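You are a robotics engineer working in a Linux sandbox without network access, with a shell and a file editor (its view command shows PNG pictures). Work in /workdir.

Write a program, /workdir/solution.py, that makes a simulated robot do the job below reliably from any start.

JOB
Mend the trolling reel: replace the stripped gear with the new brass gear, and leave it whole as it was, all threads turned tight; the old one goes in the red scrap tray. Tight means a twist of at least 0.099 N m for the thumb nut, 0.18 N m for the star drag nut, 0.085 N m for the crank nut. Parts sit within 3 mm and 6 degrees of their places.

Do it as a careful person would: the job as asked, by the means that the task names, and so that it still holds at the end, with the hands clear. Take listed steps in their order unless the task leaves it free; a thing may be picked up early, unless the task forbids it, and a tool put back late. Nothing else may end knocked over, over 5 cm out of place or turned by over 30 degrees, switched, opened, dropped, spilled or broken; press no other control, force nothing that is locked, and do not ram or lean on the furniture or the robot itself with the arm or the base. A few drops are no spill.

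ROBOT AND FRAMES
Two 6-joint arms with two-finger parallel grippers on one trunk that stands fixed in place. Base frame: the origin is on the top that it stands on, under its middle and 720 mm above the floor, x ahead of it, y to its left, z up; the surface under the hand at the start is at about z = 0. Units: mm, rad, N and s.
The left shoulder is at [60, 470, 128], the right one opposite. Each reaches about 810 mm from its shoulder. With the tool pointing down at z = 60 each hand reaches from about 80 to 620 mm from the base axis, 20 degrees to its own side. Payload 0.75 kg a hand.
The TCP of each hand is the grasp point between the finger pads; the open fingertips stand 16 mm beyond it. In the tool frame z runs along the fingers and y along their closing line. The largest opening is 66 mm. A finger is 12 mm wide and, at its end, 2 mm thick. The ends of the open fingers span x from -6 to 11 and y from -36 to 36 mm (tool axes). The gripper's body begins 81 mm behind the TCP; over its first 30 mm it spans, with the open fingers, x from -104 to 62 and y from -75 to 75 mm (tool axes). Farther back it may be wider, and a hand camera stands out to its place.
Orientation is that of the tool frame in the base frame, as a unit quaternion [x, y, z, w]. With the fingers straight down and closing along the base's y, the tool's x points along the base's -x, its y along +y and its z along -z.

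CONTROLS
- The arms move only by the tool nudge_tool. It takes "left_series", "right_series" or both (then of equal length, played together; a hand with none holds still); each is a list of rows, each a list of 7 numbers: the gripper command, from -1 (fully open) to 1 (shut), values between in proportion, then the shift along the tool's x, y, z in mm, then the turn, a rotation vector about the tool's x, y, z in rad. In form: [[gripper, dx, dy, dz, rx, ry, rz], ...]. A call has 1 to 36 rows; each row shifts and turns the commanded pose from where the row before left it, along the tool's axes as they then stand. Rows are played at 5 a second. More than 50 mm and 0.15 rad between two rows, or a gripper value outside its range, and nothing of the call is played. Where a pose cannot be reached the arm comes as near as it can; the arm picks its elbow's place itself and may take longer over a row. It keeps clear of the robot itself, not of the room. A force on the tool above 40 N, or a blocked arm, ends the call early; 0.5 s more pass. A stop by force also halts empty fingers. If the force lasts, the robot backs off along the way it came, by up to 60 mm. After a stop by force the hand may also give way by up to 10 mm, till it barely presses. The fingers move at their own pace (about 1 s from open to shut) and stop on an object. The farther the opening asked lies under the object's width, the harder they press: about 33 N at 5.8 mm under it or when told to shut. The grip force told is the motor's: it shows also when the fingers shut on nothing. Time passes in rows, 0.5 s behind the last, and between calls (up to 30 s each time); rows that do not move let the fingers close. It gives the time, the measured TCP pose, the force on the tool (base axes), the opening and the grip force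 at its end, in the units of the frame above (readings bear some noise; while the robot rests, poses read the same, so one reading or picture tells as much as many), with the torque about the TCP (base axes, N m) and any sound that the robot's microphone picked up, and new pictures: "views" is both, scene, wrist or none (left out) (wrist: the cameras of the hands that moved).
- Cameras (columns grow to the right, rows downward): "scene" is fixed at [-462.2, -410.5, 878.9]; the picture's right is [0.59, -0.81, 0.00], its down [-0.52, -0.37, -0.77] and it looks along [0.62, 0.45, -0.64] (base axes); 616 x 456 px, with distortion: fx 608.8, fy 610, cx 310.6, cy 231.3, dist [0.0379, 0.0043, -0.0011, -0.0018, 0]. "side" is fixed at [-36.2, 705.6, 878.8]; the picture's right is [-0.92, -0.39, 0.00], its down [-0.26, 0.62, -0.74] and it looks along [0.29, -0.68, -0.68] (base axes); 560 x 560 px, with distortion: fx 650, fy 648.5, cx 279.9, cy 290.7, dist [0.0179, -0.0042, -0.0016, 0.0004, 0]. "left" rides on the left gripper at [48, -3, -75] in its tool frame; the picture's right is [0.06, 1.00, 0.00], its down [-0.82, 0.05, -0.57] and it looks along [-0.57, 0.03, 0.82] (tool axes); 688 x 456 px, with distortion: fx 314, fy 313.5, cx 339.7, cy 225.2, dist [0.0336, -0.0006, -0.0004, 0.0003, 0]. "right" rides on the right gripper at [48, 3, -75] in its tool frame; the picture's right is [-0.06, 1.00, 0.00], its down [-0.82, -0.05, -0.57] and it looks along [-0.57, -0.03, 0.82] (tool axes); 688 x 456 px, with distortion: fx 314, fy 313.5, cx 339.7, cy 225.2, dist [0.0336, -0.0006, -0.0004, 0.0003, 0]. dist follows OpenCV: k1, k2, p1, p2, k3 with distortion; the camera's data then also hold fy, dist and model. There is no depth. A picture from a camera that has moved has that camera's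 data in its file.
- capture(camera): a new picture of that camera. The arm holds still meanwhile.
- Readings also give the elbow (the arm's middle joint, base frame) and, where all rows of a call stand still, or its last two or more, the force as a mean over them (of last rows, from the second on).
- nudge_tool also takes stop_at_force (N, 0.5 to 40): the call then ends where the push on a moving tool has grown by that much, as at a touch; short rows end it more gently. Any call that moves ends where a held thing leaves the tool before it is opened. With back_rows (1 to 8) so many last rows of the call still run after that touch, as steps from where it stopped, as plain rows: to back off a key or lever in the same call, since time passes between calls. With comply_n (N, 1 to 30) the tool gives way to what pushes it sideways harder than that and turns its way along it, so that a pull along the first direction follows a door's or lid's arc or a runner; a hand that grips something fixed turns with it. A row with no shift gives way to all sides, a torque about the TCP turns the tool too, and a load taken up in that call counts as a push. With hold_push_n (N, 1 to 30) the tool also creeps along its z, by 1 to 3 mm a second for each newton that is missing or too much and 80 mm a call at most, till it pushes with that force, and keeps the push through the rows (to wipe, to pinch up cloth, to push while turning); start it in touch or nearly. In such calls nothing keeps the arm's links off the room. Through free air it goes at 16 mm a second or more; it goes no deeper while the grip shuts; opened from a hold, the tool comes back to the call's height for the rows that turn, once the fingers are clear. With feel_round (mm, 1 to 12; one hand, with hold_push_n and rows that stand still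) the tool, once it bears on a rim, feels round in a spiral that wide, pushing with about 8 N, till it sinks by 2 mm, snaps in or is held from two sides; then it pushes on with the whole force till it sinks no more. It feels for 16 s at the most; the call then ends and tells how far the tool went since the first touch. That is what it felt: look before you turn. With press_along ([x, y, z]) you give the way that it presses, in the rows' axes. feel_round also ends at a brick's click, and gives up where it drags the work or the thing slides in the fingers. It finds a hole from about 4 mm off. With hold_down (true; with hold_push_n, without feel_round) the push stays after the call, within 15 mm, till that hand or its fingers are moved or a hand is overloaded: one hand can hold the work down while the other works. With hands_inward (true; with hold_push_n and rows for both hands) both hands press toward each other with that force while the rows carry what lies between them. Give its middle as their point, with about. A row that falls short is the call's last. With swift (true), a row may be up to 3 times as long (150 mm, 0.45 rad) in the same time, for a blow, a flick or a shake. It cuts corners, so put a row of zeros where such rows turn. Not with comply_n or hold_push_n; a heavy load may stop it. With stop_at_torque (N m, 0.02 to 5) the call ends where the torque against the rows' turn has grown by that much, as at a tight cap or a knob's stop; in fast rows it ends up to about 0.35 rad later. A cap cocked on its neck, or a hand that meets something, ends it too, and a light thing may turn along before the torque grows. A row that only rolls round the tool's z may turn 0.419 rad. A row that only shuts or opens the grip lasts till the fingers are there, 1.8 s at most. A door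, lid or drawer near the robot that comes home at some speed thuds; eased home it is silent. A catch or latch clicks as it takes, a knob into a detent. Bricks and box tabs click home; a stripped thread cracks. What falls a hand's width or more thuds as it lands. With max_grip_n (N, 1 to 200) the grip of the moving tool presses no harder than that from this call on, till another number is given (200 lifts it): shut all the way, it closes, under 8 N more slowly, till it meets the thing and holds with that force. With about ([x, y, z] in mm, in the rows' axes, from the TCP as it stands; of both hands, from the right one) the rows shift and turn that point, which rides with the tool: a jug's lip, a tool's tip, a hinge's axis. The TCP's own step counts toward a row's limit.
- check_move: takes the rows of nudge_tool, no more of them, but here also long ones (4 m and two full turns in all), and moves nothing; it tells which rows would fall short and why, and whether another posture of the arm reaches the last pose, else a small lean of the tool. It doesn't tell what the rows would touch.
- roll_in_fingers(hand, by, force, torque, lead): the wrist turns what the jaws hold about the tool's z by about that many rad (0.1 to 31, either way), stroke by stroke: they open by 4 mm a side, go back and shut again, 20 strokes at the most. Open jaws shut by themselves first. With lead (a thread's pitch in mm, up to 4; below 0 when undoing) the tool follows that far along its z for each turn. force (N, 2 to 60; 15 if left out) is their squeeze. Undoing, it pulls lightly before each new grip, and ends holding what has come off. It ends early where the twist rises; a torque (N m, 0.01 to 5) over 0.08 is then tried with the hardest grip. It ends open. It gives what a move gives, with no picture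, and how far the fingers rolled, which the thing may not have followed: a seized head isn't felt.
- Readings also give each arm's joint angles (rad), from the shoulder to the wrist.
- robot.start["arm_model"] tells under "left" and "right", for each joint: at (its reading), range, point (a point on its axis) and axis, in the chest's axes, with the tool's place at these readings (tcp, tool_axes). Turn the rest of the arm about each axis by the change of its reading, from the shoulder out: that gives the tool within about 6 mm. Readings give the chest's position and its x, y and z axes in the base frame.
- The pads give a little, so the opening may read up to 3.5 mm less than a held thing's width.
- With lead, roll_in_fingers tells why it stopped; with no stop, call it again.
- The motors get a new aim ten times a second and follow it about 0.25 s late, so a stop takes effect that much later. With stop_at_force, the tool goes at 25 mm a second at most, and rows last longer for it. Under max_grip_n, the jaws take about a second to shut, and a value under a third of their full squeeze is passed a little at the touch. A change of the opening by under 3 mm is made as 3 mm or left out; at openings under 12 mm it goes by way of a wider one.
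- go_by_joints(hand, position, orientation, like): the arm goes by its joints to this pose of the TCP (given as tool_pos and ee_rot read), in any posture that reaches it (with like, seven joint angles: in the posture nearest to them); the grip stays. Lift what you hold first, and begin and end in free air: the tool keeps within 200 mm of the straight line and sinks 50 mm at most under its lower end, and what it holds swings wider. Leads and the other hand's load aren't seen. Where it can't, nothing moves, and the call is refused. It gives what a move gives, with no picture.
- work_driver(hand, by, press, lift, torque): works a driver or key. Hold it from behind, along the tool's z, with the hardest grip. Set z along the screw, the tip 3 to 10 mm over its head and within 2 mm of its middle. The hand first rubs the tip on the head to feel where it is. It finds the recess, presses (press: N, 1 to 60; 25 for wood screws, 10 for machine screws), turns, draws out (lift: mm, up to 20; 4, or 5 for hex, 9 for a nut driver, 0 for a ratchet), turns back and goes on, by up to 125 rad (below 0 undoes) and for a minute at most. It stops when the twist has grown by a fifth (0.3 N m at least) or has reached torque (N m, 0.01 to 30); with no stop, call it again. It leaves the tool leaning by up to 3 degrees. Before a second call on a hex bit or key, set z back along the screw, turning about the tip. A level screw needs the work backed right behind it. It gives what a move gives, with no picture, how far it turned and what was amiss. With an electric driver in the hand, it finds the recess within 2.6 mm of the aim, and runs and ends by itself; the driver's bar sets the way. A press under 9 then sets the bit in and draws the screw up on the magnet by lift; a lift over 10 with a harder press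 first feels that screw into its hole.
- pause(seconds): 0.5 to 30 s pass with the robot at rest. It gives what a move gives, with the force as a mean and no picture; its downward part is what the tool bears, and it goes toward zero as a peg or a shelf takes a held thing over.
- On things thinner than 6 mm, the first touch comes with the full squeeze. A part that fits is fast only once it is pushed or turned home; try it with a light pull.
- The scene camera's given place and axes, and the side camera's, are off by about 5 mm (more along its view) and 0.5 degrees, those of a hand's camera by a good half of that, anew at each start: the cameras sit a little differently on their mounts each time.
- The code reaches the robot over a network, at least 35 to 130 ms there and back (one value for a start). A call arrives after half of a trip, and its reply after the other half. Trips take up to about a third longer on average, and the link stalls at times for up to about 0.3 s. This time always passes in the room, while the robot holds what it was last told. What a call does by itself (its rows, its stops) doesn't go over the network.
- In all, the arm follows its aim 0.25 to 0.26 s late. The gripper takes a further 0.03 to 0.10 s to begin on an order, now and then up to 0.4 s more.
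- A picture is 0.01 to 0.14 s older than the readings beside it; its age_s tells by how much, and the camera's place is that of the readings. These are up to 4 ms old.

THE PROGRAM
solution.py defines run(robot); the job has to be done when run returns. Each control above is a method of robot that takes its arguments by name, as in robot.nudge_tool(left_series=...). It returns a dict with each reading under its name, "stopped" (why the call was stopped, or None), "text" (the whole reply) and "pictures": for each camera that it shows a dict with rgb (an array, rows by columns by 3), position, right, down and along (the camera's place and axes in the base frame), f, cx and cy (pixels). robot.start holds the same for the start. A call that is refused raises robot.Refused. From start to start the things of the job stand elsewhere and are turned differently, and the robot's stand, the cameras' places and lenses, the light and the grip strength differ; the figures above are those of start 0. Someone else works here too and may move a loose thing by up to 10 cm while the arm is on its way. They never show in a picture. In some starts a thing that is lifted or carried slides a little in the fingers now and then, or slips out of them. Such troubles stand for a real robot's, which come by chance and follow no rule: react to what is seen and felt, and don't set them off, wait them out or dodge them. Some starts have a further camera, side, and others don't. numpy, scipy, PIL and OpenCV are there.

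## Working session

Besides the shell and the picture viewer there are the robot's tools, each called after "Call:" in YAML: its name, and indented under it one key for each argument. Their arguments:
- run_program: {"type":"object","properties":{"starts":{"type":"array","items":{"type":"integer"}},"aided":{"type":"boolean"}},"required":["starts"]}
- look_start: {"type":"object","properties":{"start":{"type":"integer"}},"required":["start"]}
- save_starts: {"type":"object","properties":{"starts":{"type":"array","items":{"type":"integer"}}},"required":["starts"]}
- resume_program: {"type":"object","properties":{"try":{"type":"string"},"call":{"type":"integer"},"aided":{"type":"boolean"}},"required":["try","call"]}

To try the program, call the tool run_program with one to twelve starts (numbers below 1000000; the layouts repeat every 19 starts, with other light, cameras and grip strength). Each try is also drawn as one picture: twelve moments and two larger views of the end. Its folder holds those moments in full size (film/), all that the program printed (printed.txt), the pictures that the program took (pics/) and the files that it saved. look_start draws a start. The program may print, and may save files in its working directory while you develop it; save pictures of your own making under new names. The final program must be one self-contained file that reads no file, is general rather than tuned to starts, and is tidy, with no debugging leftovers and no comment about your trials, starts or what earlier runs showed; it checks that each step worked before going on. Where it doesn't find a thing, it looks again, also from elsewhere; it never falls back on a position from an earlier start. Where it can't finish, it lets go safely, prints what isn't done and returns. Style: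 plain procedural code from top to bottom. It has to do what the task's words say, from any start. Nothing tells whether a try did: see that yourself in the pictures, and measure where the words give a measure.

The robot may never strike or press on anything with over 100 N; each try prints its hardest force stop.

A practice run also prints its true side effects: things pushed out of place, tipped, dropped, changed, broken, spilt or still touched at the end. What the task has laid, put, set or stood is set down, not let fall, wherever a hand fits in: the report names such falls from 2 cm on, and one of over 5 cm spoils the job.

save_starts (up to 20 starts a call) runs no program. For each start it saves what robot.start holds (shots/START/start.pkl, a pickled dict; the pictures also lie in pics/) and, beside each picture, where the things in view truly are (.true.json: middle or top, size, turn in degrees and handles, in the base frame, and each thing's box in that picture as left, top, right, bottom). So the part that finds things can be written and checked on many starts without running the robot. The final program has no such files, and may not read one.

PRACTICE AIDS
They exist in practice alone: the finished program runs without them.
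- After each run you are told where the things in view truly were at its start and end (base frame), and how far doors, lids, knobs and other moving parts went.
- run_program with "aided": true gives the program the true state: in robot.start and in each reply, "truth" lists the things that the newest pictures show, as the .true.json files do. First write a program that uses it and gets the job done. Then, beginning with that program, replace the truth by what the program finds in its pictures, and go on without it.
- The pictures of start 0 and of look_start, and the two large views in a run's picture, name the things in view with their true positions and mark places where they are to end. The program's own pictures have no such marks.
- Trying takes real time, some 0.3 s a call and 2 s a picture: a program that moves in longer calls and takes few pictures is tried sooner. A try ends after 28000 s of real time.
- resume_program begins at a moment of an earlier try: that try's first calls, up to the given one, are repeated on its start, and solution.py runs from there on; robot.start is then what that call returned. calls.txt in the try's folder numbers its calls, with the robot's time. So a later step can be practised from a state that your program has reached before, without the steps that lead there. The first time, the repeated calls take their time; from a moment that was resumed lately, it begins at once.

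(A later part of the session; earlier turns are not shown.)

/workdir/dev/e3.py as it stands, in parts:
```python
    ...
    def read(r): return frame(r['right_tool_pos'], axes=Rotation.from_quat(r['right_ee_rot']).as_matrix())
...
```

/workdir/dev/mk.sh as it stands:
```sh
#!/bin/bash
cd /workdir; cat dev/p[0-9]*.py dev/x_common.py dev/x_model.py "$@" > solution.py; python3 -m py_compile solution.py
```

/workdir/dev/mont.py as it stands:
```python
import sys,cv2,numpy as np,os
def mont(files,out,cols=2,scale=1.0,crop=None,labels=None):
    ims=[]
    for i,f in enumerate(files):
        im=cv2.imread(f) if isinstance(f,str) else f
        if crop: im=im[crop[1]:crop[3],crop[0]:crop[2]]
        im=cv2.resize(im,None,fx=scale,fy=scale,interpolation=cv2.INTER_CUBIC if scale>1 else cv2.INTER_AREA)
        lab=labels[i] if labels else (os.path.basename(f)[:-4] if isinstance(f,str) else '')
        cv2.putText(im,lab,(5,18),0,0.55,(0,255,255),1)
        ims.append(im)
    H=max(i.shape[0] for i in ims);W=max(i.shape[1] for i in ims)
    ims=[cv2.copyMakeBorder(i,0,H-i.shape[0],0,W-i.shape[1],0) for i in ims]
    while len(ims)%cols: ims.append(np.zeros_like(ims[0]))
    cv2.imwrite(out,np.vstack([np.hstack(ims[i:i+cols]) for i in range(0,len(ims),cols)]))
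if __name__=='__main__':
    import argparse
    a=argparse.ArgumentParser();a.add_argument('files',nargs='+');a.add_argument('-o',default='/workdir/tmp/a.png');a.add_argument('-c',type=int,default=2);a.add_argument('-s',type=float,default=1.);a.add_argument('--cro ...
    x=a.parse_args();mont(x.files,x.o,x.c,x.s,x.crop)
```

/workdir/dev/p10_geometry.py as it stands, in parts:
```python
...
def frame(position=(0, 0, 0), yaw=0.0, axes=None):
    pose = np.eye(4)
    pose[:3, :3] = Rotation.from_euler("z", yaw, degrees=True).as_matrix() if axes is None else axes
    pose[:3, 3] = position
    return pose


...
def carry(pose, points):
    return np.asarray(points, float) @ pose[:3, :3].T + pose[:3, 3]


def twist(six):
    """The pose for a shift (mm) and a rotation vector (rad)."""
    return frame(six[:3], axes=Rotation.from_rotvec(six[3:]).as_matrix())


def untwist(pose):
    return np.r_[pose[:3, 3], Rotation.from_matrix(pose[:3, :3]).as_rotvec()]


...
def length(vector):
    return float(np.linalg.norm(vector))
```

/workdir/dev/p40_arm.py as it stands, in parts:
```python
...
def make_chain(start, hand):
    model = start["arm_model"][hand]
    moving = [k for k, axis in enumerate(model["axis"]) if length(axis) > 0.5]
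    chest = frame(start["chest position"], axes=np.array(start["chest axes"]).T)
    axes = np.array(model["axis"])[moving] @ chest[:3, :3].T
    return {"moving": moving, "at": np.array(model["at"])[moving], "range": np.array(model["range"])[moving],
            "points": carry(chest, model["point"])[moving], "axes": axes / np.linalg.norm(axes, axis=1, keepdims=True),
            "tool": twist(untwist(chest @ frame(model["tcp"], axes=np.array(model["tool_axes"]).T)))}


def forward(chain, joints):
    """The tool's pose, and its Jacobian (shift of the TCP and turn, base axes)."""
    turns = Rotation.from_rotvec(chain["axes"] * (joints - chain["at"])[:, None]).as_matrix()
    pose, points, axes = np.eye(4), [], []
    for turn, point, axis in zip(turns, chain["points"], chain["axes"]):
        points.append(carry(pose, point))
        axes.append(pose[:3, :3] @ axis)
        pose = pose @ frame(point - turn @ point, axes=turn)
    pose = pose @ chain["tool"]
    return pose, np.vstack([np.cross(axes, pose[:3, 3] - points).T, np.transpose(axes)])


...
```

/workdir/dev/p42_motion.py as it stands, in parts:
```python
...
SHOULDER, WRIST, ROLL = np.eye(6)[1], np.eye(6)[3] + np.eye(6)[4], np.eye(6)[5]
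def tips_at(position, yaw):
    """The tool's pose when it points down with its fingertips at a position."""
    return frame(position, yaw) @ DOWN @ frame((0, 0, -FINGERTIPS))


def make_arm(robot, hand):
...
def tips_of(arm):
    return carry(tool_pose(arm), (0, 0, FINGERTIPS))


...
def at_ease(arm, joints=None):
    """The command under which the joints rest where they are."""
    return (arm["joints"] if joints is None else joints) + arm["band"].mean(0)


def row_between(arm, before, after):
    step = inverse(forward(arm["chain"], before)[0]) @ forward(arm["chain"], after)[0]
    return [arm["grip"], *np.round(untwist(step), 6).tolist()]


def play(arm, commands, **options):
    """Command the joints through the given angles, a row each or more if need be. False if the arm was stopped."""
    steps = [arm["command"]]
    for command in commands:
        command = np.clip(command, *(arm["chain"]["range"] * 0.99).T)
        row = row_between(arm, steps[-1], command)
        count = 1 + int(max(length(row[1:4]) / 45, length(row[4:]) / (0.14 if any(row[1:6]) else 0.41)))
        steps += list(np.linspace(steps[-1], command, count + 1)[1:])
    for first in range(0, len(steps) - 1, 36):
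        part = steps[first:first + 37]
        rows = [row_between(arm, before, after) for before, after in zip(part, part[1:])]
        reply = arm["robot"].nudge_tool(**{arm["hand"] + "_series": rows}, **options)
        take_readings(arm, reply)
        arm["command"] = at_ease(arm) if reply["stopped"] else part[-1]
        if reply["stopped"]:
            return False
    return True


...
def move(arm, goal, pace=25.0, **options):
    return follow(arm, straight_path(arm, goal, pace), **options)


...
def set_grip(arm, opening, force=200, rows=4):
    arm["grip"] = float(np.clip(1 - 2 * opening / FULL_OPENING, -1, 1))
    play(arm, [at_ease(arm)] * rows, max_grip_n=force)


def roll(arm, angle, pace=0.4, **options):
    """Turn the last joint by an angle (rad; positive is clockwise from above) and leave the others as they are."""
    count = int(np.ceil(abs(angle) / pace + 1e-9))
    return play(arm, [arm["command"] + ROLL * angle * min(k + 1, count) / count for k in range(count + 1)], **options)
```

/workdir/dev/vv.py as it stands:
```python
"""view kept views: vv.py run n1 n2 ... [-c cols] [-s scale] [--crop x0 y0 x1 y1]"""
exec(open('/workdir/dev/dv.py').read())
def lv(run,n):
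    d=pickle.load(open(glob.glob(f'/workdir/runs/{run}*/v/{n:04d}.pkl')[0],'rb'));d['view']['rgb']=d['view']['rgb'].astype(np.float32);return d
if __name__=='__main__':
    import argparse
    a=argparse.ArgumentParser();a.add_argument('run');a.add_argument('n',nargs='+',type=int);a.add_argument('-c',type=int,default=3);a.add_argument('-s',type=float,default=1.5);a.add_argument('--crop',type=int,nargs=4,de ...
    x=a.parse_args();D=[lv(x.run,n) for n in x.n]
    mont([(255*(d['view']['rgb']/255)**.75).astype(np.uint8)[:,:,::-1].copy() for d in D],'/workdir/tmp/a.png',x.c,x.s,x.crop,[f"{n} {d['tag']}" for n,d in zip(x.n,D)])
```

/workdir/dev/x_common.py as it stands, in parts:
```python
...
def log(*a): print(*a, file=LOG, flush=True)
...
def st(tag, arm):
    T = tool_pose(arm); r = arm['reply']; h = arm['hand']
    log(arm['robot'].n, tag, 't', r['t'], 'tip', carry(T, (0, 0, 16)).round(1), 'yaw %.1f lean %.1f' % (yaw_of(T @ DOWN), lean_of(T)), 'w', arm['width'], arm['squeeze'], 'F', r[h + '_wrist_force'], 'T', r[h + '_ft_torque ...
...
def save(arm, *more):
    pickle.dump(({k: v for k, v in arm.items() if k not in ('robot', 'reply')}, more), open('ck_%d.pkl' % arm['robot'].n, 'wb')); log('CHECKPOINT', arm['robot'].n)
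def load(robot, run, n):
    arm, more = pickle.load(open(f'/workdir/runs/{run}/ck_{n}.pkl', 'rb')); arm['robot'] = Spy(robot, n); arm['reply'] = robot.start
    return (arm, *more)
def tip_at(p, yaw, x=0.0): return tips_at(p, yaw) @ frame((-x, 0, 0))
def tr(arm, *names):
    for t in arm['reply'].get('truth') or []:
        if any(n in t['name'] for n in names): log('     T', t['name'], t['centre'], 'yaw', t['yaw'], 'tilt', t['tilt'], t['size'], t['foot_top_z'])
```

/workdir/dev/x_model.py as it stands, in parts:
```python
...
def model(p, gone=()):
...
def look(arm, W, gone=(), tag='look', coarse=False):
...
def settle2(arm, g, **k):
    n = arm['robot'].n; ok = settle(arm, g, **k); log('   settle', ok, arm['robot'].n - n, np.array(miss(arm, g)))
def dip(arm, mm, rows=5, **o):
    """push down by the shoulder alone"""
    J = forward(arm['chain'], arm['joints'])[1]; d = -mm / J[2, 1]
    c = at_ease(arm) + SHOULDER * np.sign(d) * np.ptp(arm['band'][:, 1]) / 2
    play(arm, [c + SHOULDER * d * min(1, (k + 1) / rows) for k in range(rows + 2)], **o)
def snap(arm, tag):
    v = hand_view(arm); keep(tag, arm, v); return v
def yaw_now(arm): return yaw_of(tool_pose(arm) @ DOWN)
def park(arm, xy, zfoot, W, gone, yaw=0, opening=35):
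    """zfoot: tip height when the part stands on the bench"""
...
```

```bash
cd /workdir; cut -c1-200 runs/012_start0/log.txt | grep -v "T thumb\|T star\|T reel side\|gear\|T crank nut"; python3 dev/vv.py 012 $(ls runs/012_start0/v | sed 's/.pkl//; s/^0*//' | tail -15) -s 1.1 -c 5 --crop 200 0 490 270
```

```text
109 over park share 0.73 191 [ 0.82 -1.55  0.62  0.22  0.07  0.15] err [-1.56  0.17 -0.03  0.27  3.18 -6.74]
111 low park share 0.82 145 [ 3.81 -5.29  2.94 -0.08  2.01 -0.23] err [-1.84  0.2  -0.02  0.24  3.24 -6.63]
   settle True 4 [0.44 0.49 0.34]
115 above t 204.6 tip [  39.9 -200.4    9.5] yaw -0.1 lean 0.3 w 16.6 16.3 F [-0.8, 2.4, -0.6] T [-0.16, -0.06, 0.03] q6 1.75
     T reel crank [105.0, -110.0, 154.0] yaw -90.0 tilt 0 [106.0, 20.0, 33.0] [137.0, 170.0]
117 down t 207.5 tip [  39.7 -202.4    2.7] yaw -0.2 lean 1.3 w 16.4 16.0 F [1.5, -5.3, 14.2] T [-0.34, 0.01, -0.02] q6 1.75
118 eased t 208.5 tip [  40.  -202.4    2.5] yaw -0.2 lean 1.3 w 16.4 15.8 F [-1.8, 5.2, -4.3] T [0.21, -0.06, 0.0] q6 1.75
     T reel crank [105.0, -110.0, 154.0] yaw -90.0 tilt 0 [106.0, 20.0, 33.0] [137.0, 170.0]
     T reel crank [105.0, -110.0, 154.0] yaw -90.0 tilt 0 [106.0, 20.0, 33.0] [137.0, 170.0]
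126 look share 0.83 372 [-1.59  1.17 -0.52  0.29  0.38  0.23] err [-1.61  0.34 -0.04  0.65  2.84 -6.97]
   settle True 2 [0.16 0.13 0.48]
129 look share 0.83 466 [ 0.17  0.42 -0.24  0.23  0.1  -0.01] err [-1.69  0.31  0.02  0.67  2.71 -7.  ]
   settle True 3 [0.45 0.29 0.19]
132 at t 235.2 tip [ 104.6 -107.3  138.3] yaw 89.9 lean 0.2 w 35.4 0.1 F [1.4, 9.4, 3.2] T [-0.32, 0.13, 0.0] q6 -0.00
133 grip t 237.0 tip [ 104.7 -107.2  138.2] yaw 89.9 lean 0.1 w 18.7 19.8 F [1.0, 10.1, 5.1] T [-0.34, 0.14, -0.02] q6 -0.00
135 up t 240.7 tip [ 105.1 -108.4  164. ] yaw 89.9 lean 0.4 w 18.7 18.4 F [0.3, 3.2, -3.3] T [0.32, 0.03, 0.0] q6 -0.00
     T reel crank [105.0, -111.0, 179.0] yaw -90.0 tilt 0 [106.0, 20.0, 33.0] [162.0, 196.0]
137 up t 243.5 tip [ 105.2 -107.7  199. ] yaw 89.9 lean 0.1 w 18.7 19.3 F [-0.2, 7.7, 0.9] T [-0.15, -0.04, -0.01] q6 -0.00
     T reel crank [105.0, -110.0, 214.0] yaw -90.0 tilt 0 [106.0, 20.0, 33.0] [198.0, 231.0]
141 over park share 0.83 146 [ 1.42  4.76  0.82 -0.08  0.34  0.28] err [-1.66  0.3  -0.4   0.62  2.74 -6.67]
143 low park share 0.86 99 [-3.93  0.14 -2.93  2.61  0.33  0.09] err [-1.67  0.33 -0.23  0.54  2.63 -6.7 ]
   settle True 2 [0.94 0.   0.21]
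145 above t 257.9 tip [ 230.7 -229.4    7.5] yaw 90.1 lean 0.2 w 18.7 19.3 F [-0.9, 0.5, -0.2] T [-0.17, 0.02, 0.04] q6 -0.50
     T reel crank [234.0, -230.0, 23.0] yaw -90.0 tilt 0 [106.0, 20.0, 33.0] [6.0, 40.0]
147 down t 260.8 tip [ 229.5 -230.4    0.1] yaw 90.1 lean 1.1 w 18.7 19.3 F [-7.1, -11.6, 14.8] T [0.23, -0.1, -0.08] q6 -0.50
148 eased t 261.8 tip [ 229.7 -230.4    0.3] yaw 90.2 lean 1.1 w 18.7 19.4 F [-2.8, -3.1, -0.1] T [-0.04, -0.09, 0.06] q6 -0.50
     T reel crank [233.0, -231.0, 17.0] yaw -90.0 tilt 0 [106.0, 20.0, 33.0] [0.0, 33.0]
     T reel crank [233.0, -231.0, 17.0] yaw -90.0 tilt 0 [106.0, 20.0, 33.0] [0.0, 33.0]
156 star 0 share 0.83 353 [-0.62 -0.02 -0.46 -0.01  0.04  0.18] err [-1.58  0.34 -0.05  0.5   2.86 -6.89]
158 star 90 share 0.83 264 [-0.6   0.04 -0.1  -0.11  0.1   0.12] err [-1.56  0.38 -0.1   0.56  2.92 -6.93]
160 star -70 share 0.85 265 [ 0.77  0.14 -0.03 -0.26 -0.36  0.1 ] err [-1.52  0.45 -0.2   0.25  2.97 -6.87]
162 star 45 share 0.79 357 [-0.66  0.42 -0.29  0.17  0.2  -0.03] err [-1.56  0.4  -0.12  0.49  2.82 -6.85]
164 star 0 share 0.81 405 [ 0.36 -0.39 -0.2   0.04 -0.03 -0.05] err [-1.61  0.35 -0.04  0.45  2.81 -6.83]
166 star 90 share 0.78 342 [-0.05 -0.26 -0.03 -0.06  0.21 -0.1 ] err [-1.7   0.35 -0.07  0.58  2.9  -6.81]
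168 star 0 share 0.73 458 [-0.58 -0.66  0.68 -0.21  0.21  0.14] err [-1.68  0.29 -0.16  0.66  3.18 -6.96]
CHECKPOINT 168
```

View /workdir/tmp/a.png

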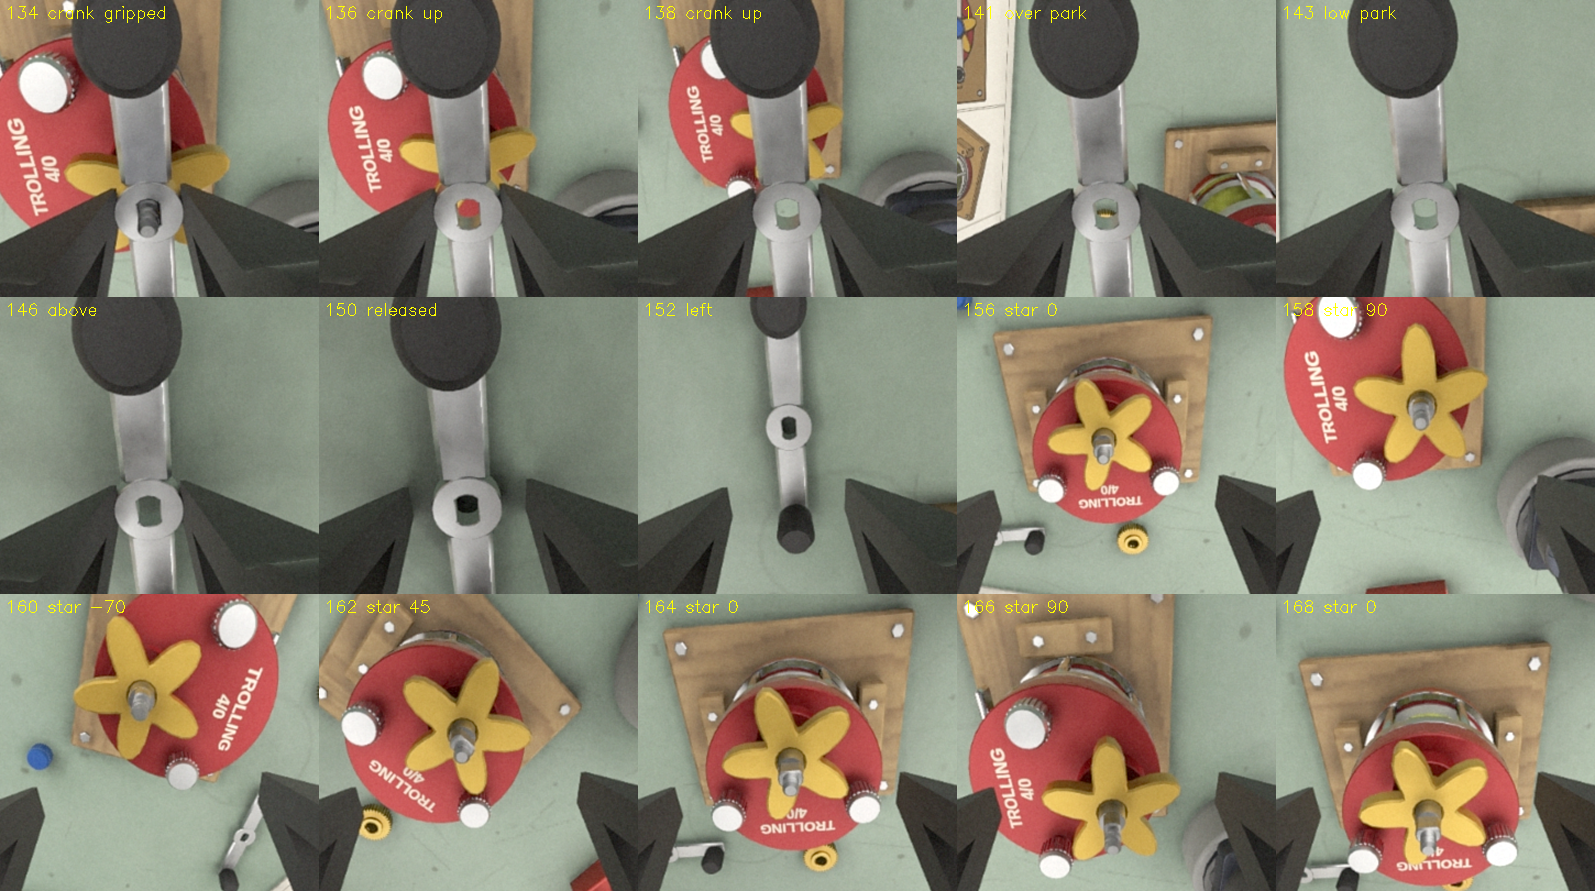

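```bash
cd /workdir; head -2 runs/012_start0/calls.txt; tail -2 runs/012_start0/calls.txt; ls runs/012_start0
cat >> dev/x_model.py <<'E'
def unscrew(arm, W, gone, xy, z, stroke, opening, force, q6, names, n=14, pitch=1.0):
    """strokes from q6 downward"""
    yaw = yaw_now(arm); z0 = z
    for k in range(n):
        set_grip(arm, 0, force, 7); st('grip', arm); z1 = tips_of(arm)[2]
        if k == 0: snap(arm, 'gripped')
        roll(arm, -stroke); st('rolled', arm)
        dip(arm, -9, 2, views='wrist'); st('pulled', arm); tr(arm, *names)
        if tips_of(arm)[2] > z1 + 5: return True
        play(arm, [at_ease(arm)])
        set_grip(arm, opening)
        roll(arm, q6 - arm['joints'][5]); st('back', arm)
        z += pitch * stroke / 2 / np.pi
        settle2(arm, tips_at(carry(W, (*xy, z)), yaw), within=0.7, height=1.5)
    return False
E
cat > dev/e9.py <<'E'
def run(robot):
    arm, W = load(robot, '012_start0', 168); robot = arm['robot']; gone = ('nut', 'crank')
    # a lobe points to tool -x, i.e. along base yaw: lobes at -90 + 72 k
    move(arm, tips_at(carry(W, (-20, 0, 165)), -18)); look(arm, W, gone)
    settle2(arm, tips_at(carry(W, (-20, 0, 140)), -18)); look(arm, W, gone)
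    set_grip(arm, 62)
    settle2(arm, tips_at(carry(W, (-20, 0, 124.5)), -18)); st('at', arm); look(arm, W, gone)
    log(unscrew(arm, W, gone, (-20, 0), 124.5, np.radians(216), 62, 15, arm['joints'][5], ('star',), 20))
    snap(arm, 'free')
    move(arm, tips_at(carry(W, (-20, 0, 180)), yaw_now(arm)), 5); st('up', arm); snap(arm, 'star up'); tr(arm, 'star')
    save(arm, W)
E
dev/mk.sh dev/e9.py
```

```text
1 1.6 s nudge_tool
2 5.3 s nudge_tool
167 312.8 s nudge_tool
168 313.6 s nudge_tool
calls.txt
ck_168.pkl
film
film.png
log.txt
pics
printed.txt
solution.py
v
```

Call:
resume_program:
  try: "012_start0"
  call: 168
  aided: true

```text
start 0: the program ran to its end; ended at 592 s after 101 calls; force stops 0; side effects: reel star is still touched; picture: runs/013_start0/film.png
truly, at the start (base frame, mm): new brass gear middle [245.0, -94.0, 8.0], turned -46.0 degrees; reel side cover middle [125.0, -110.0, 100.0], turned -90.0 degrees; reel crank middle [105.0, -110.0, 154.0], turned -90.0 degrees; thumb nut middle [133.0, -79.0, 113.0], turned -90.0 degrees; thumb nut middle [133.0, -141.0, 113.0], turned -90.0 degrees; star drag nut middle [105.0, -112.0, 123.0], turned -90.0 degrees; crank nut middle [105.0, -110.0, 153.0], turned -90.0 degrees; red scrap tray top [137.0, 147.0, 4.0], turned -85.0 degrees; rod handle leaflet middle [444.0, 630.0, 133.0], turned -90.0 degrees; reel leaflet middle [435.0, -146.0, 133.0], turned -107.0 degrees; reel seat middle [176.0, 765.0, 36.0], turned -74.0 degrees; blue trim ring middle [40.0, 633.0, 4.0], turned -121.0 degrees
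truly, at the end (base frame, mm): new brass gear middle [245.0, -94.0, 8.0], turned -46.0 degrees; reel side cover middle [125.0, -110.0, 100.0], turned -90.0 degrees; reel crank middle [233.0, -231.0, 17.0], turned -90.0 degrees; thumb nut middle [133.0, -79.0, 113.0], turned -90.0 degrees; thumb nut middle [133.0, -141.0, 113.0], turned -90.0 degrees; star drag nut middle [106.0, -107.0, 179.0], turned 87.0 degrees; crank nut middle [42.0, -204.0, 8.0], turned 153.0 degrees; red scrap tray top [137.0, 147.0, 4.0], turned -85.0 degrees; red scrap tray middle [137.0, 147.0, 13.0], turned -85.0 degrees; rod handle leaflet middle [444.0, 630.0, 133.0], turned -90.0 degrees; reel leaflet middle [435.0, -146.0, 133.0], turned -107.0 degrees; reel seat middle [176.0, 765.0, 36.0], turned -74.0 degrees; blue trim ring middle [40.0, 633.0, 4.0], turned -121.0 degrees
```

```bash
cd /workdir; cut -c1-170 runs/013_start0/log.txt | grep -v "back t\|settle True"; python3 dev/vv.py 013 $(ls runs/013_start0/v | sed 's/.pkl//; s/^0*//' | tail -4) -s 1.4 -c 4 --crop 200 0 490 300
```

```text
170 look share 0.85 403 [ 0.59  0.61 -0.84  0.1  -0.32  0.  ] err [-1.64  0.38 -0.11  0.5   2.95 -6.89]
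173 look share 0.84 434 [ 0.28  0.09 -0.13  0.12 -0.24  0.02] err [-1.61  0.35 -0.05  0.38  2.84 -6.84]
177 at t 329.1 tip [ 105.  -109.7  124.3] yaw -18.0 lean 0.3 w 61.9 0.1 F [1.8, 7.8, 3.5] T [-0.29, 0.16, -0.03] q6 1.88
178 look share 0.81 443 [ 0.18 -0.03 -0.12  0.07 -0.09  0.01] err [-1.61  0.33 -0.02  0.35  2.79 -6.83]
179 grip t 332.1 tip [ 102.6 -109.3  123.8] yaw -17.8 lean 0.4 w 39.8 12.5 F [-0.9, 9.5, 4.1] T [-0.35, 0.0, 0.0] q6 1.88
181 rolled t 339.8 tip [ 109.3 -108.5  124.9] yaw -162.5 lean 1.1 w 31.5 15.1 F [2.8, 7.7, 0.5] T [-0.21, -0.15, -0.03] q6 -1.89
182 pulled t 341.2 tip [ 109.3 -108.6  125.1] yaw -162.6 lean 1.1 w 31.5 14.4 F [0.0, 16.4, -8.7] T [-0.19, -0.02, 0.01] q6 -1.89
     T star drag nut [104.0, -108.0, 124.0] yaw 125.0 tilt 0 [49.0, 52.0, 14.0] [117.0, 131.0]
187 grip t 354.0 tip [ 103.9 -110.9  125.5] yaw -17.9 lean 0.2 w 49.7 13.3 F [1.5, 4.8, 1.1] T [-0.2, 0.11, 0.02] q6 1.88
188 rolled t 360.9 tip [ 105.1 -108.1  126.3] yaw -161.8 lean 0.8 w 49.7 12.7 F [0.1, -1.1, -0.2] T [0.41, -0.12, -0.05] q6 -1.89
189 pulled t 362.8 tip [ 104.8 -108.3  126.9] yaw -161.9 lean 0.9 w 49.4 15.9 F [0.7, 17.7, -3.0] T [-0.32, -0.1, -0.06] q6 -1.89
     T star drag nut [107.0, -112.0, 124.0] yaw -43.0 tilt 0 [49.0, 52.0, 14.0] [117.0, 131.0]
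194 grip t 376.2 tip [ 104.3 -111.4  125.3] yaw -17.6 lean 0.5 w 49.4 13.4 F [-1.0, 1.5, 0.4] T [-0.13, 0.03, -0.02] q6 1.87
195 rolled t 383.0 tip [ 104.7 -108.   126.2] yaw -161.9 lean 1.4 w 49.4 13.2 F [1.1, 9.1, 0.6] T [0.01, 0.13, -0.09] q6 -1.90
196 pulled t 384.9 tip [ 100.9 -106.6  128.4] yaw -161.3 lean 2.2 w 44.5 13.6 F [0.3, 21.3, -8.7] T [-0.27, 0.21, 0.03] q6 -1.91
     T star drag nut [103.0, -110.0, 125.0] yaw -178.0 tilt 0 [49.0, 52.0, 14.0] [118.0, 132.0]
204 grip t 404.5 tip [ 105.2 -113.4  126.3] yaw -17.6 lean 0.3 w 45.8 13.6 F [1.1, -1.7, 8.8] T [0.01, 0.07, -0.12] q6 1.87
205 rolled t 411.4 tip [ 102.2 -106.   127.9] yaw -161.4 lean 1.8 w 44.2 13.2 F [-1.5, 3.3, 0.7] T [0.39, 0.1, -0.07] q6 -1.90
206 pulled t 412.8 tip [ 102.4 -105.9  128.1] yaw -161.4 lean 1.8 w 44.2 13.1 F [0.5, 5.1, -16.0] T [0.6, -0.08, 0.0] q6 -1.90
     T star drag nut [107.0, -108.0, 126.0] yaw 40.0 tilt 0 [49.0, 52.0, 14.0] [119.0, 133.0]
212 grip t 428.3 tip [ 104.9 -113.7  126. ] yaw -17.9 lean 1.3 w 45.5 14.0 F [-0.4, -3.6, 5.3] T [0.14, 0.01, 0.03] q6 1.88
213 rolled t 435.1 tip [ 102.1 -106.1  126.6] yaw -162.1 lean 0.9 w 44.7 15.0 F [-1.8, 4.5, -1.9] T [0.53, -0.09, -0.02] q6 -1.89
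214 pulled t 436.6 tip [ 102.1 -106.   126.8] yaw -161.8 lean 0.9 w 44.5 15.4 F [0.5, 13.8, -7.5] T [0.16, -0.12, -0.01] q6 -1.90
     T star drag nut [104.0, -112.0, 127.0] yaw -105.0 tilt 0 [49.0, 52.0, 14.0] [120.0, 134.0]
219 grip t 449.4 tip [ 104.6 -109.7  126.8] yaw -17.6 lean 0.3 w 50.7 12.2 F [0.5, 8.9, 2.7] T [-0.5, 0.14, 0.04] q6 1.87
220 rolled t 456.2 tip [ 105.6 -109.7  127.4] yaw -162.1 lean 0.1 w 50.7 12.7 F [0.6, 4.4, -0.1] T [-0.4, -0.1, -0.12] q6 -1.89
221 pulled t 457.6 tip [ 105.6 -109.7  127.5] yaw -161.9 lean 0.1 w 50.7 12.4 F [1.7, 18.4, -9.7] T [-0.22, 0.12, -0.1] q6 -1.90
     T star drag nut [105.0, -108.0, 127.0] yaw 90.0 tilt 0 [49.0, 52.0, 14.0] [120.0, 134.0]
233 grip t 486.1 tip [ 105.  -109.7  128.3] yaw -17.6 lean 0.6 w 50.7 12.6 F [-0.7, 0.5, 0.0] T [0.24, 0.09, -0.03] q6 1.86
234 rolled t 492.9 tip [ 105.3 -110.   128.7] yaw -162.1 lean 0.7 w 50.7 13.2 F [-0.1, 2.3, 3.1] T [-0.5, 0.12, -0.12] q6 -1.90
235 pulled t 494.4 tip [ 105.2 -110.1  129.1] yaw -162.0 lean 0.9 w 50.7 12.6 F [1.1, 20.7, -7.9] T [-0.34, -0.08, 0.0] q6 -1.90
     T star drag nut [106.0, -112.0, 128.0] yaw -55.0 tilt 0 [49.0, 52.0, 14.0] [121.0, 135.0]
244 grip t 516.1 tip [ 105.  -109.7  128.3] yaw -17.6 lean 0.4 w 50.7 13.1 F [0.9, 3.6, 1.2] T [-0.24, 0.09, -0.01] q6 1.87
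245 rolled t 523.0 tip [ 104.7 -110.4  128.7] yaw -161.6 lean 0.5 w 50.7 13.1 F [-2.8, -6.4, -1.1] T [0.25, -0.15, 0.0] q6 -1.90
246 pulled t 524.4 tip [ 105.  -110.2  129. ] yaw -161.6 lean 0.5 w 50.7 12.8 F [1.7, 19.5, -3.9] T [-0.28, -0.04, 0.02] q6 -1.90
     T star drag nut [103.0, -109.0, 129.0] yaw 160.0 tilt 0 [49.0, 52.0, 14.0] [122.0, 136.0]
250 grip t 535.6 tip [ 105.3 -109.7  129. ] yaw -17.9 lean 0.6 w 50.7 13.3 F [2.0, 4.5, -0.4] T [-0.18, 0.05, 0.0] q6 1.87
251 rolled t 542.4 tip [ 104.7 -110.4  129.6] yaw -162.3 lean 1.1 w 50.7 12.9 F [-0.3, 3.3, -0.4] T [-0.22, 0.08, -0.11] q6 -1.90
252 pulled t 543.9 tip [ 104.7 -110.3  129.7] yaw -162.2 lean 1.3 w 50.7 13.0 F [1.6, 20.0, -7.0] T [-0.37, -0.04, -0.01] q6 -1.91
     T star drag nut [107.0, -109.0, 130.0] yaw 15.0 tilt 0 [49.0, 52.0, 14.0] [123.0, 137.0]
257 grip t 557.4 tip [ 105.3 -109.7  130.3] yaw -17.9 lean 0.1 w 50.7 16.0 F [1.3, 4.1, -0.5] T [-0.47, 0.22, 0.02] q6 1.88
258 rolled t 564.2 tip [ 105.1 -110.3  130.7] yaw -162.1 lean 0.2 w 50.7 16.1 F [0.7, 4.3, 0.6] T [-0.38, 0.0, -0.08] q6 -1.89
259 pulled t 565.6 tip [ 105.2 -110.4  130.9] yaw -162.1 lean 0.2 w 50.7 16.6 F [1.5, 20.1, -7.2] T [-0.36, 0.01, 0.05] q6 -1.89
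     T star drag nut [104.0, -112.0, 130.0] yaw -129.0 tilt 0 [49.0, 52.0, 14.0] [123.0, 137.0]
264 grip t 579.0 tip [ 105.4 -109.7  131.4] yaw -18.4 lean 0.6 w 50.7 12.1 F [0.7, 4.3, 0.5] T [-0.4, 0.13, 0.0] q6 1.88
265 rolled t 585.9 tip [ 104.9 -110.   131.7] yaw -162.3 lean 0.8 w 50.7 12.9 F [-1.4, -1.9, -0.1] T [0.28, 0.04, -0.05] q6 -1.90
266 pulled t 587.3 tip [ 105.5 -110.2  139.9] yaw -162.1 lean 1.9 w 50.7 13.0 F [0.5, 9.8, -2.9] T [0.04, 0.07, -0.07] q6 -1.90
     T star drag nut [106.0, -108.0, 139.0] yaw 87.0 tilt 2 [49.0, 52.0, 14.0] [131.0, 148.0]
True
268 up t 591.2 tip [ 105.5 -110.4  179.9] yaw -162.0 lean 0.2 w 50.7 13.4 F [-1.4, -3.8, -3.9] T [0.07, -0.13, -0.04] q6 -1.89
     T star drag nut [106.0, -107.0, 179.0] yaw 87.0 tilt 1 [49.0, 52.0, 14.0] [172.0, 187.0]
CHECKPOINT 269
```

View /workdir/tmp/a.png

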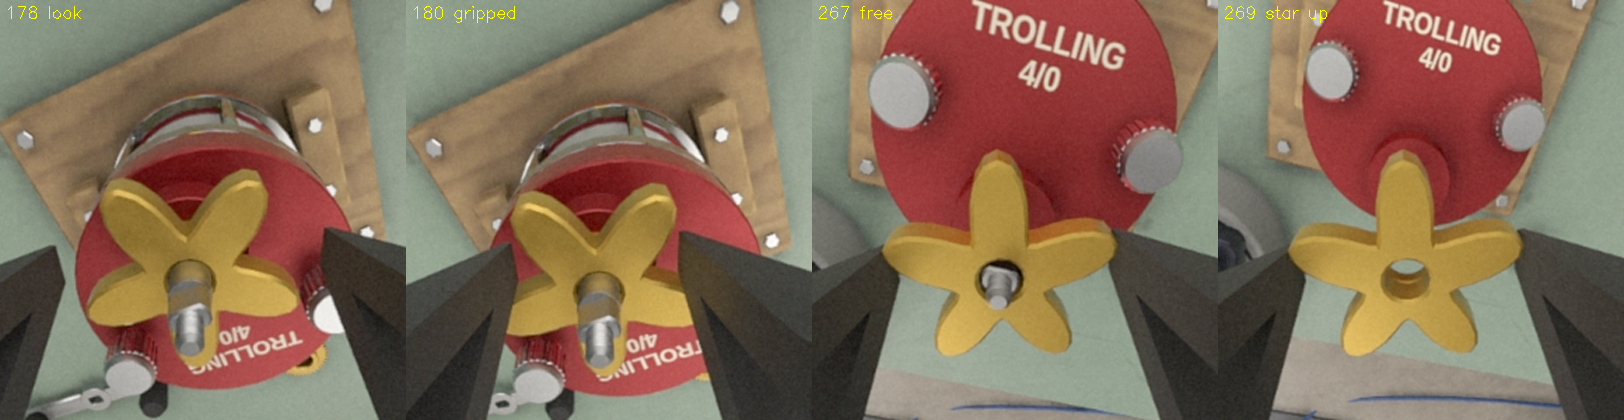

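```bash
cd /workdir
python3 - <<'E'
s=open('/workdir/dev/p42_motion.py').read()
s=s.replace('''        row = row_between(arm, steps[-1], command)
        count = 1 + int(max(length(row[1:4]) / 45, length(row[4:]) / (0.14 if any(row[1:6]) else 0.41)))''','''        row = row_between(arm, steps[-1], command)
        count = 1 + int(max(length(row[1:4]) / 45, length(row[4:]) / (0.14 if any(row[1:6]) else 0.41)))''')
open('/workdir/dev/p42_motion.py','w').write(s)
E
cat > tmp/s4.py <<'E'
exec(open('/workdir/dev/dv.py').read())
st=pickle.load(open('shots/0/start.pkl','rb'))
class R: start=st
arm=make_arm(R,'right')
print(row_between(arm,arm['command'],arm['command']+ROLL*.4)); print(st['arm_model']['right'])
E
python3 tmp/s4.py
```

```text
[-1.0, -0.013319, -0.038441, 1.3e-05, 0.000315, 2.8e-05, 0.4]
{'at': [0.0384, -0.22759, 0.0, 1.49959, -0.00367, 1.87797, 0.04294], 'range': [[-3.05433, 3.05433], [-1.81514, 1.22173], [0.0, 0.0], [0.03491, 3.10669], [-3.05433, 3.05433], [-1.8326, 2.19911], [-3.05433, 3.05433]], 'point': [[60.0, -470.0, -48.0], [60.0, -470.0, 0.0], [60.0, -470.0, 0.0], [50.3, -470.4, 305.7], [241.3, -463.0, 364.6], [336.8, -459.4, 394.0], [336.0, -459.8, 289.3]], 'axis': [[0.0, 0.0, 1.0], [-0.0383, 0.9993, 0.0], [0.0, 0.0, 0.0], [-0.0383, 0.9993, 0.0], [0.955, 0.0366, 0.2943], [-0.0373, 0.9993, -0.0034], [-0.0083, -0.0037, -1.0]], 'slides': [False, False, False, False, False, False, False], 'tcp': [335.3, -460.1, 194.3], 'tool_axes': [[-1.0, 0.0065, 0.0075], [0.0065, 1.0, -0.0038], [-0.0075, -0.0038, -1.0]]}
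```

```bash
cd /workdir; python3 - <<'E'
s=open('/workdir/dev/p40_arm.py').read()
a=s.index('    axes = np.array(model["axis"])[moving]');b=s.index('def forward')
s=s[:a]+'''    tool = twist(untwist(chest @ frame(model["tcp"], axes=np.array(model["tool_axes"]).T)))
    points, axes = carry(chest, model["point"])[moving], np.array(model["axis"])[moving] @ chest[:3, :3].T
    points[5], axes[5] = tool[:3, 3], tool[:3, 2] * np.sign(axes[5] @ tool[:3, 2])
    return {"moving": moving, "at": np.array(model["at"])[moving], "range": np.array(model["range"])[moving],
            "points": points, "axes": axes / np.linalg.norm(axes, axis=1, keepdims=True), "tool": tool}


'''+s[b:]
open('/workdir/dev/p40_arm.py','w').write(s)
s=open('/workdir/dev/x_common.py').read()
s=s.replace("arm['reply'] = robot.start\n","arm['reply'] = robot.start\n    c = arm['chain']; c['points'][5], c['axes'][5] = c['tool'][:3, 3], c['tool'][:3, 2]\n")
open('/workdir/dev/x_common.py','w').write(s)
E
python3 tmp/s4.py | head -1
cat > dev/e10.py <<'E'
def run(robot):
    arm, W = load(robot, '013_start0', 269); robot = arm['robot']; gone = ('nut', 'crank', 'star')
    park(arm, (140, -240), 8.5, W, gone, 0, 66)
    for yaw, z, off in ((0, 190, 0), (90, 175, -15), (0, 170, -15), (45, 170, -10)):
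        move(arm, tip_at(carry(W, (-20, 0, z)), yaw, off)); look(arm, W, gone, f'shaft {yaw}')
    for side, spot in ((-1, (0, -200)), (1, (90, -290))):
        xy = (8, 31 * side)
        set_grip(arm, 25)
        move(arm, tips_at(carry(W, (*xy, 175)), -60)); look(arm, W, gone)
        roll(arm, 2.9 - arm['joints'][5]); yaw = yaw_now(arm)
        settle2(arm, tips_at(carry(W, (*xy, 128)), yaw)); look(arm, W, gone)
        settle2(arm, tips_at(carry(W, (*xy, 112)), yaw)); st('at', arm)
        log(unscrew(arm, W, gone, xy, 112, 5.8, 25, 15, 2.9, ('thumb',), 14))
        gone += (f't{side}',)
        move(arm, tips_at(carry(W, (*xy, 135)), yaw_now(arm)), 5); snap(arm, 'nut up')
        park(arm, spot, 8, W, gone, 0, 30)
    set_grip(arm, 44)
    for yaw, z, off in ((0, 190, 0), (90, 175, 0), (0, 165, -35)):
        move(arm, tip_at(carry(W, (0, 0, z)), yaw, off)); look(arm, W, gone, f'cover {yaw}')
    save(arm, W)
E
dev/mk.sh dev/e10.py
```

```text
[-1.0, 0.0, 0.0, 0.0, 0.0, 0.0, 0.4]
```

Call:
resume_program:
  try: "013_start0"
  call: 269
  aided: true

```text
start 0: the program ran to its end; ended at 1033 s after 207 calls; force stops 0; side effects: none; picture: runs/014_start0/film.png
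truly, at the start (base frame, mm): new brass gear middle [245.0, -94.0, 8.0], turned -46.0 degrees; reel side cover middle [125.0, -110.0, 100.0], turned -90.0 degrees; reel crank middle [105.0, -110.0, 154.0], turned -90.0 degrees; thumb nut middle [133.0, -79.0, 113.0], turned -90.0 degrees; thumb nut middle [133.0, -141.0, 113.0], turned -90.0 degrees; star drag nut middle [105.0, -112.0, 123.0], turned -90.0 degrees; crank nut middle [105.0, -110.0, 153.0], turned -90.0 degrees; red scrap tray top [137.0, 147.0, 4.0], turned -85.0 degrees; rod handle leaflet middle [444.0, 630.0, 133.0], turned -90.0 degrees; reel leaflet middle [435.0, -146.0, 133.0], turned -107.0 degrees; reel seat middle [176.0, 765.0, 36.0], turned -74.0 degrees; blue trim ring middle [40.0, 633.0, 4.0], turned -121.0 degrees
truly, at the end (base frame, mm): new brass gear middle [245.0, -94.0, 8.0], turned -46.0 degrees; reel side cover middle [125.0, -110.0, 100.0], turned -90.0 degrees; reel crank middle [233.0, -231.0, 17.0], turned -90.0 degrees; thumb nut middle [95.0, -292.0, 9.0], turned 155.0 degrees; thumb nut middle [3.0, -204.0, 9.0], turned 121.0 degrees; star drag nut middle [142.0, -244.0, 7.0], turned -111.0 degrees; crank nut middle [42.0, -204.0, 8.0], turned 153.0 degrees; red scrap tray top [137.0, 147.0, 4.0], turned -85.0 degrees; red scrap tray middle [137.0, 147.0, 13.0], turned -85.0 degrees; rod handle leaflet middle [444.0, 630.0, 133.0], turned -90.0 degrees; reel leaflet middle [435.0, -146.0, 133.0], turned -107.0 degrees; reel seat middle [176.0, 765.0, 36.0], turned -74.0 degrees; blue trim ring middle [40.0, 633.0, 4.0], turned -121.0 degrees
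```

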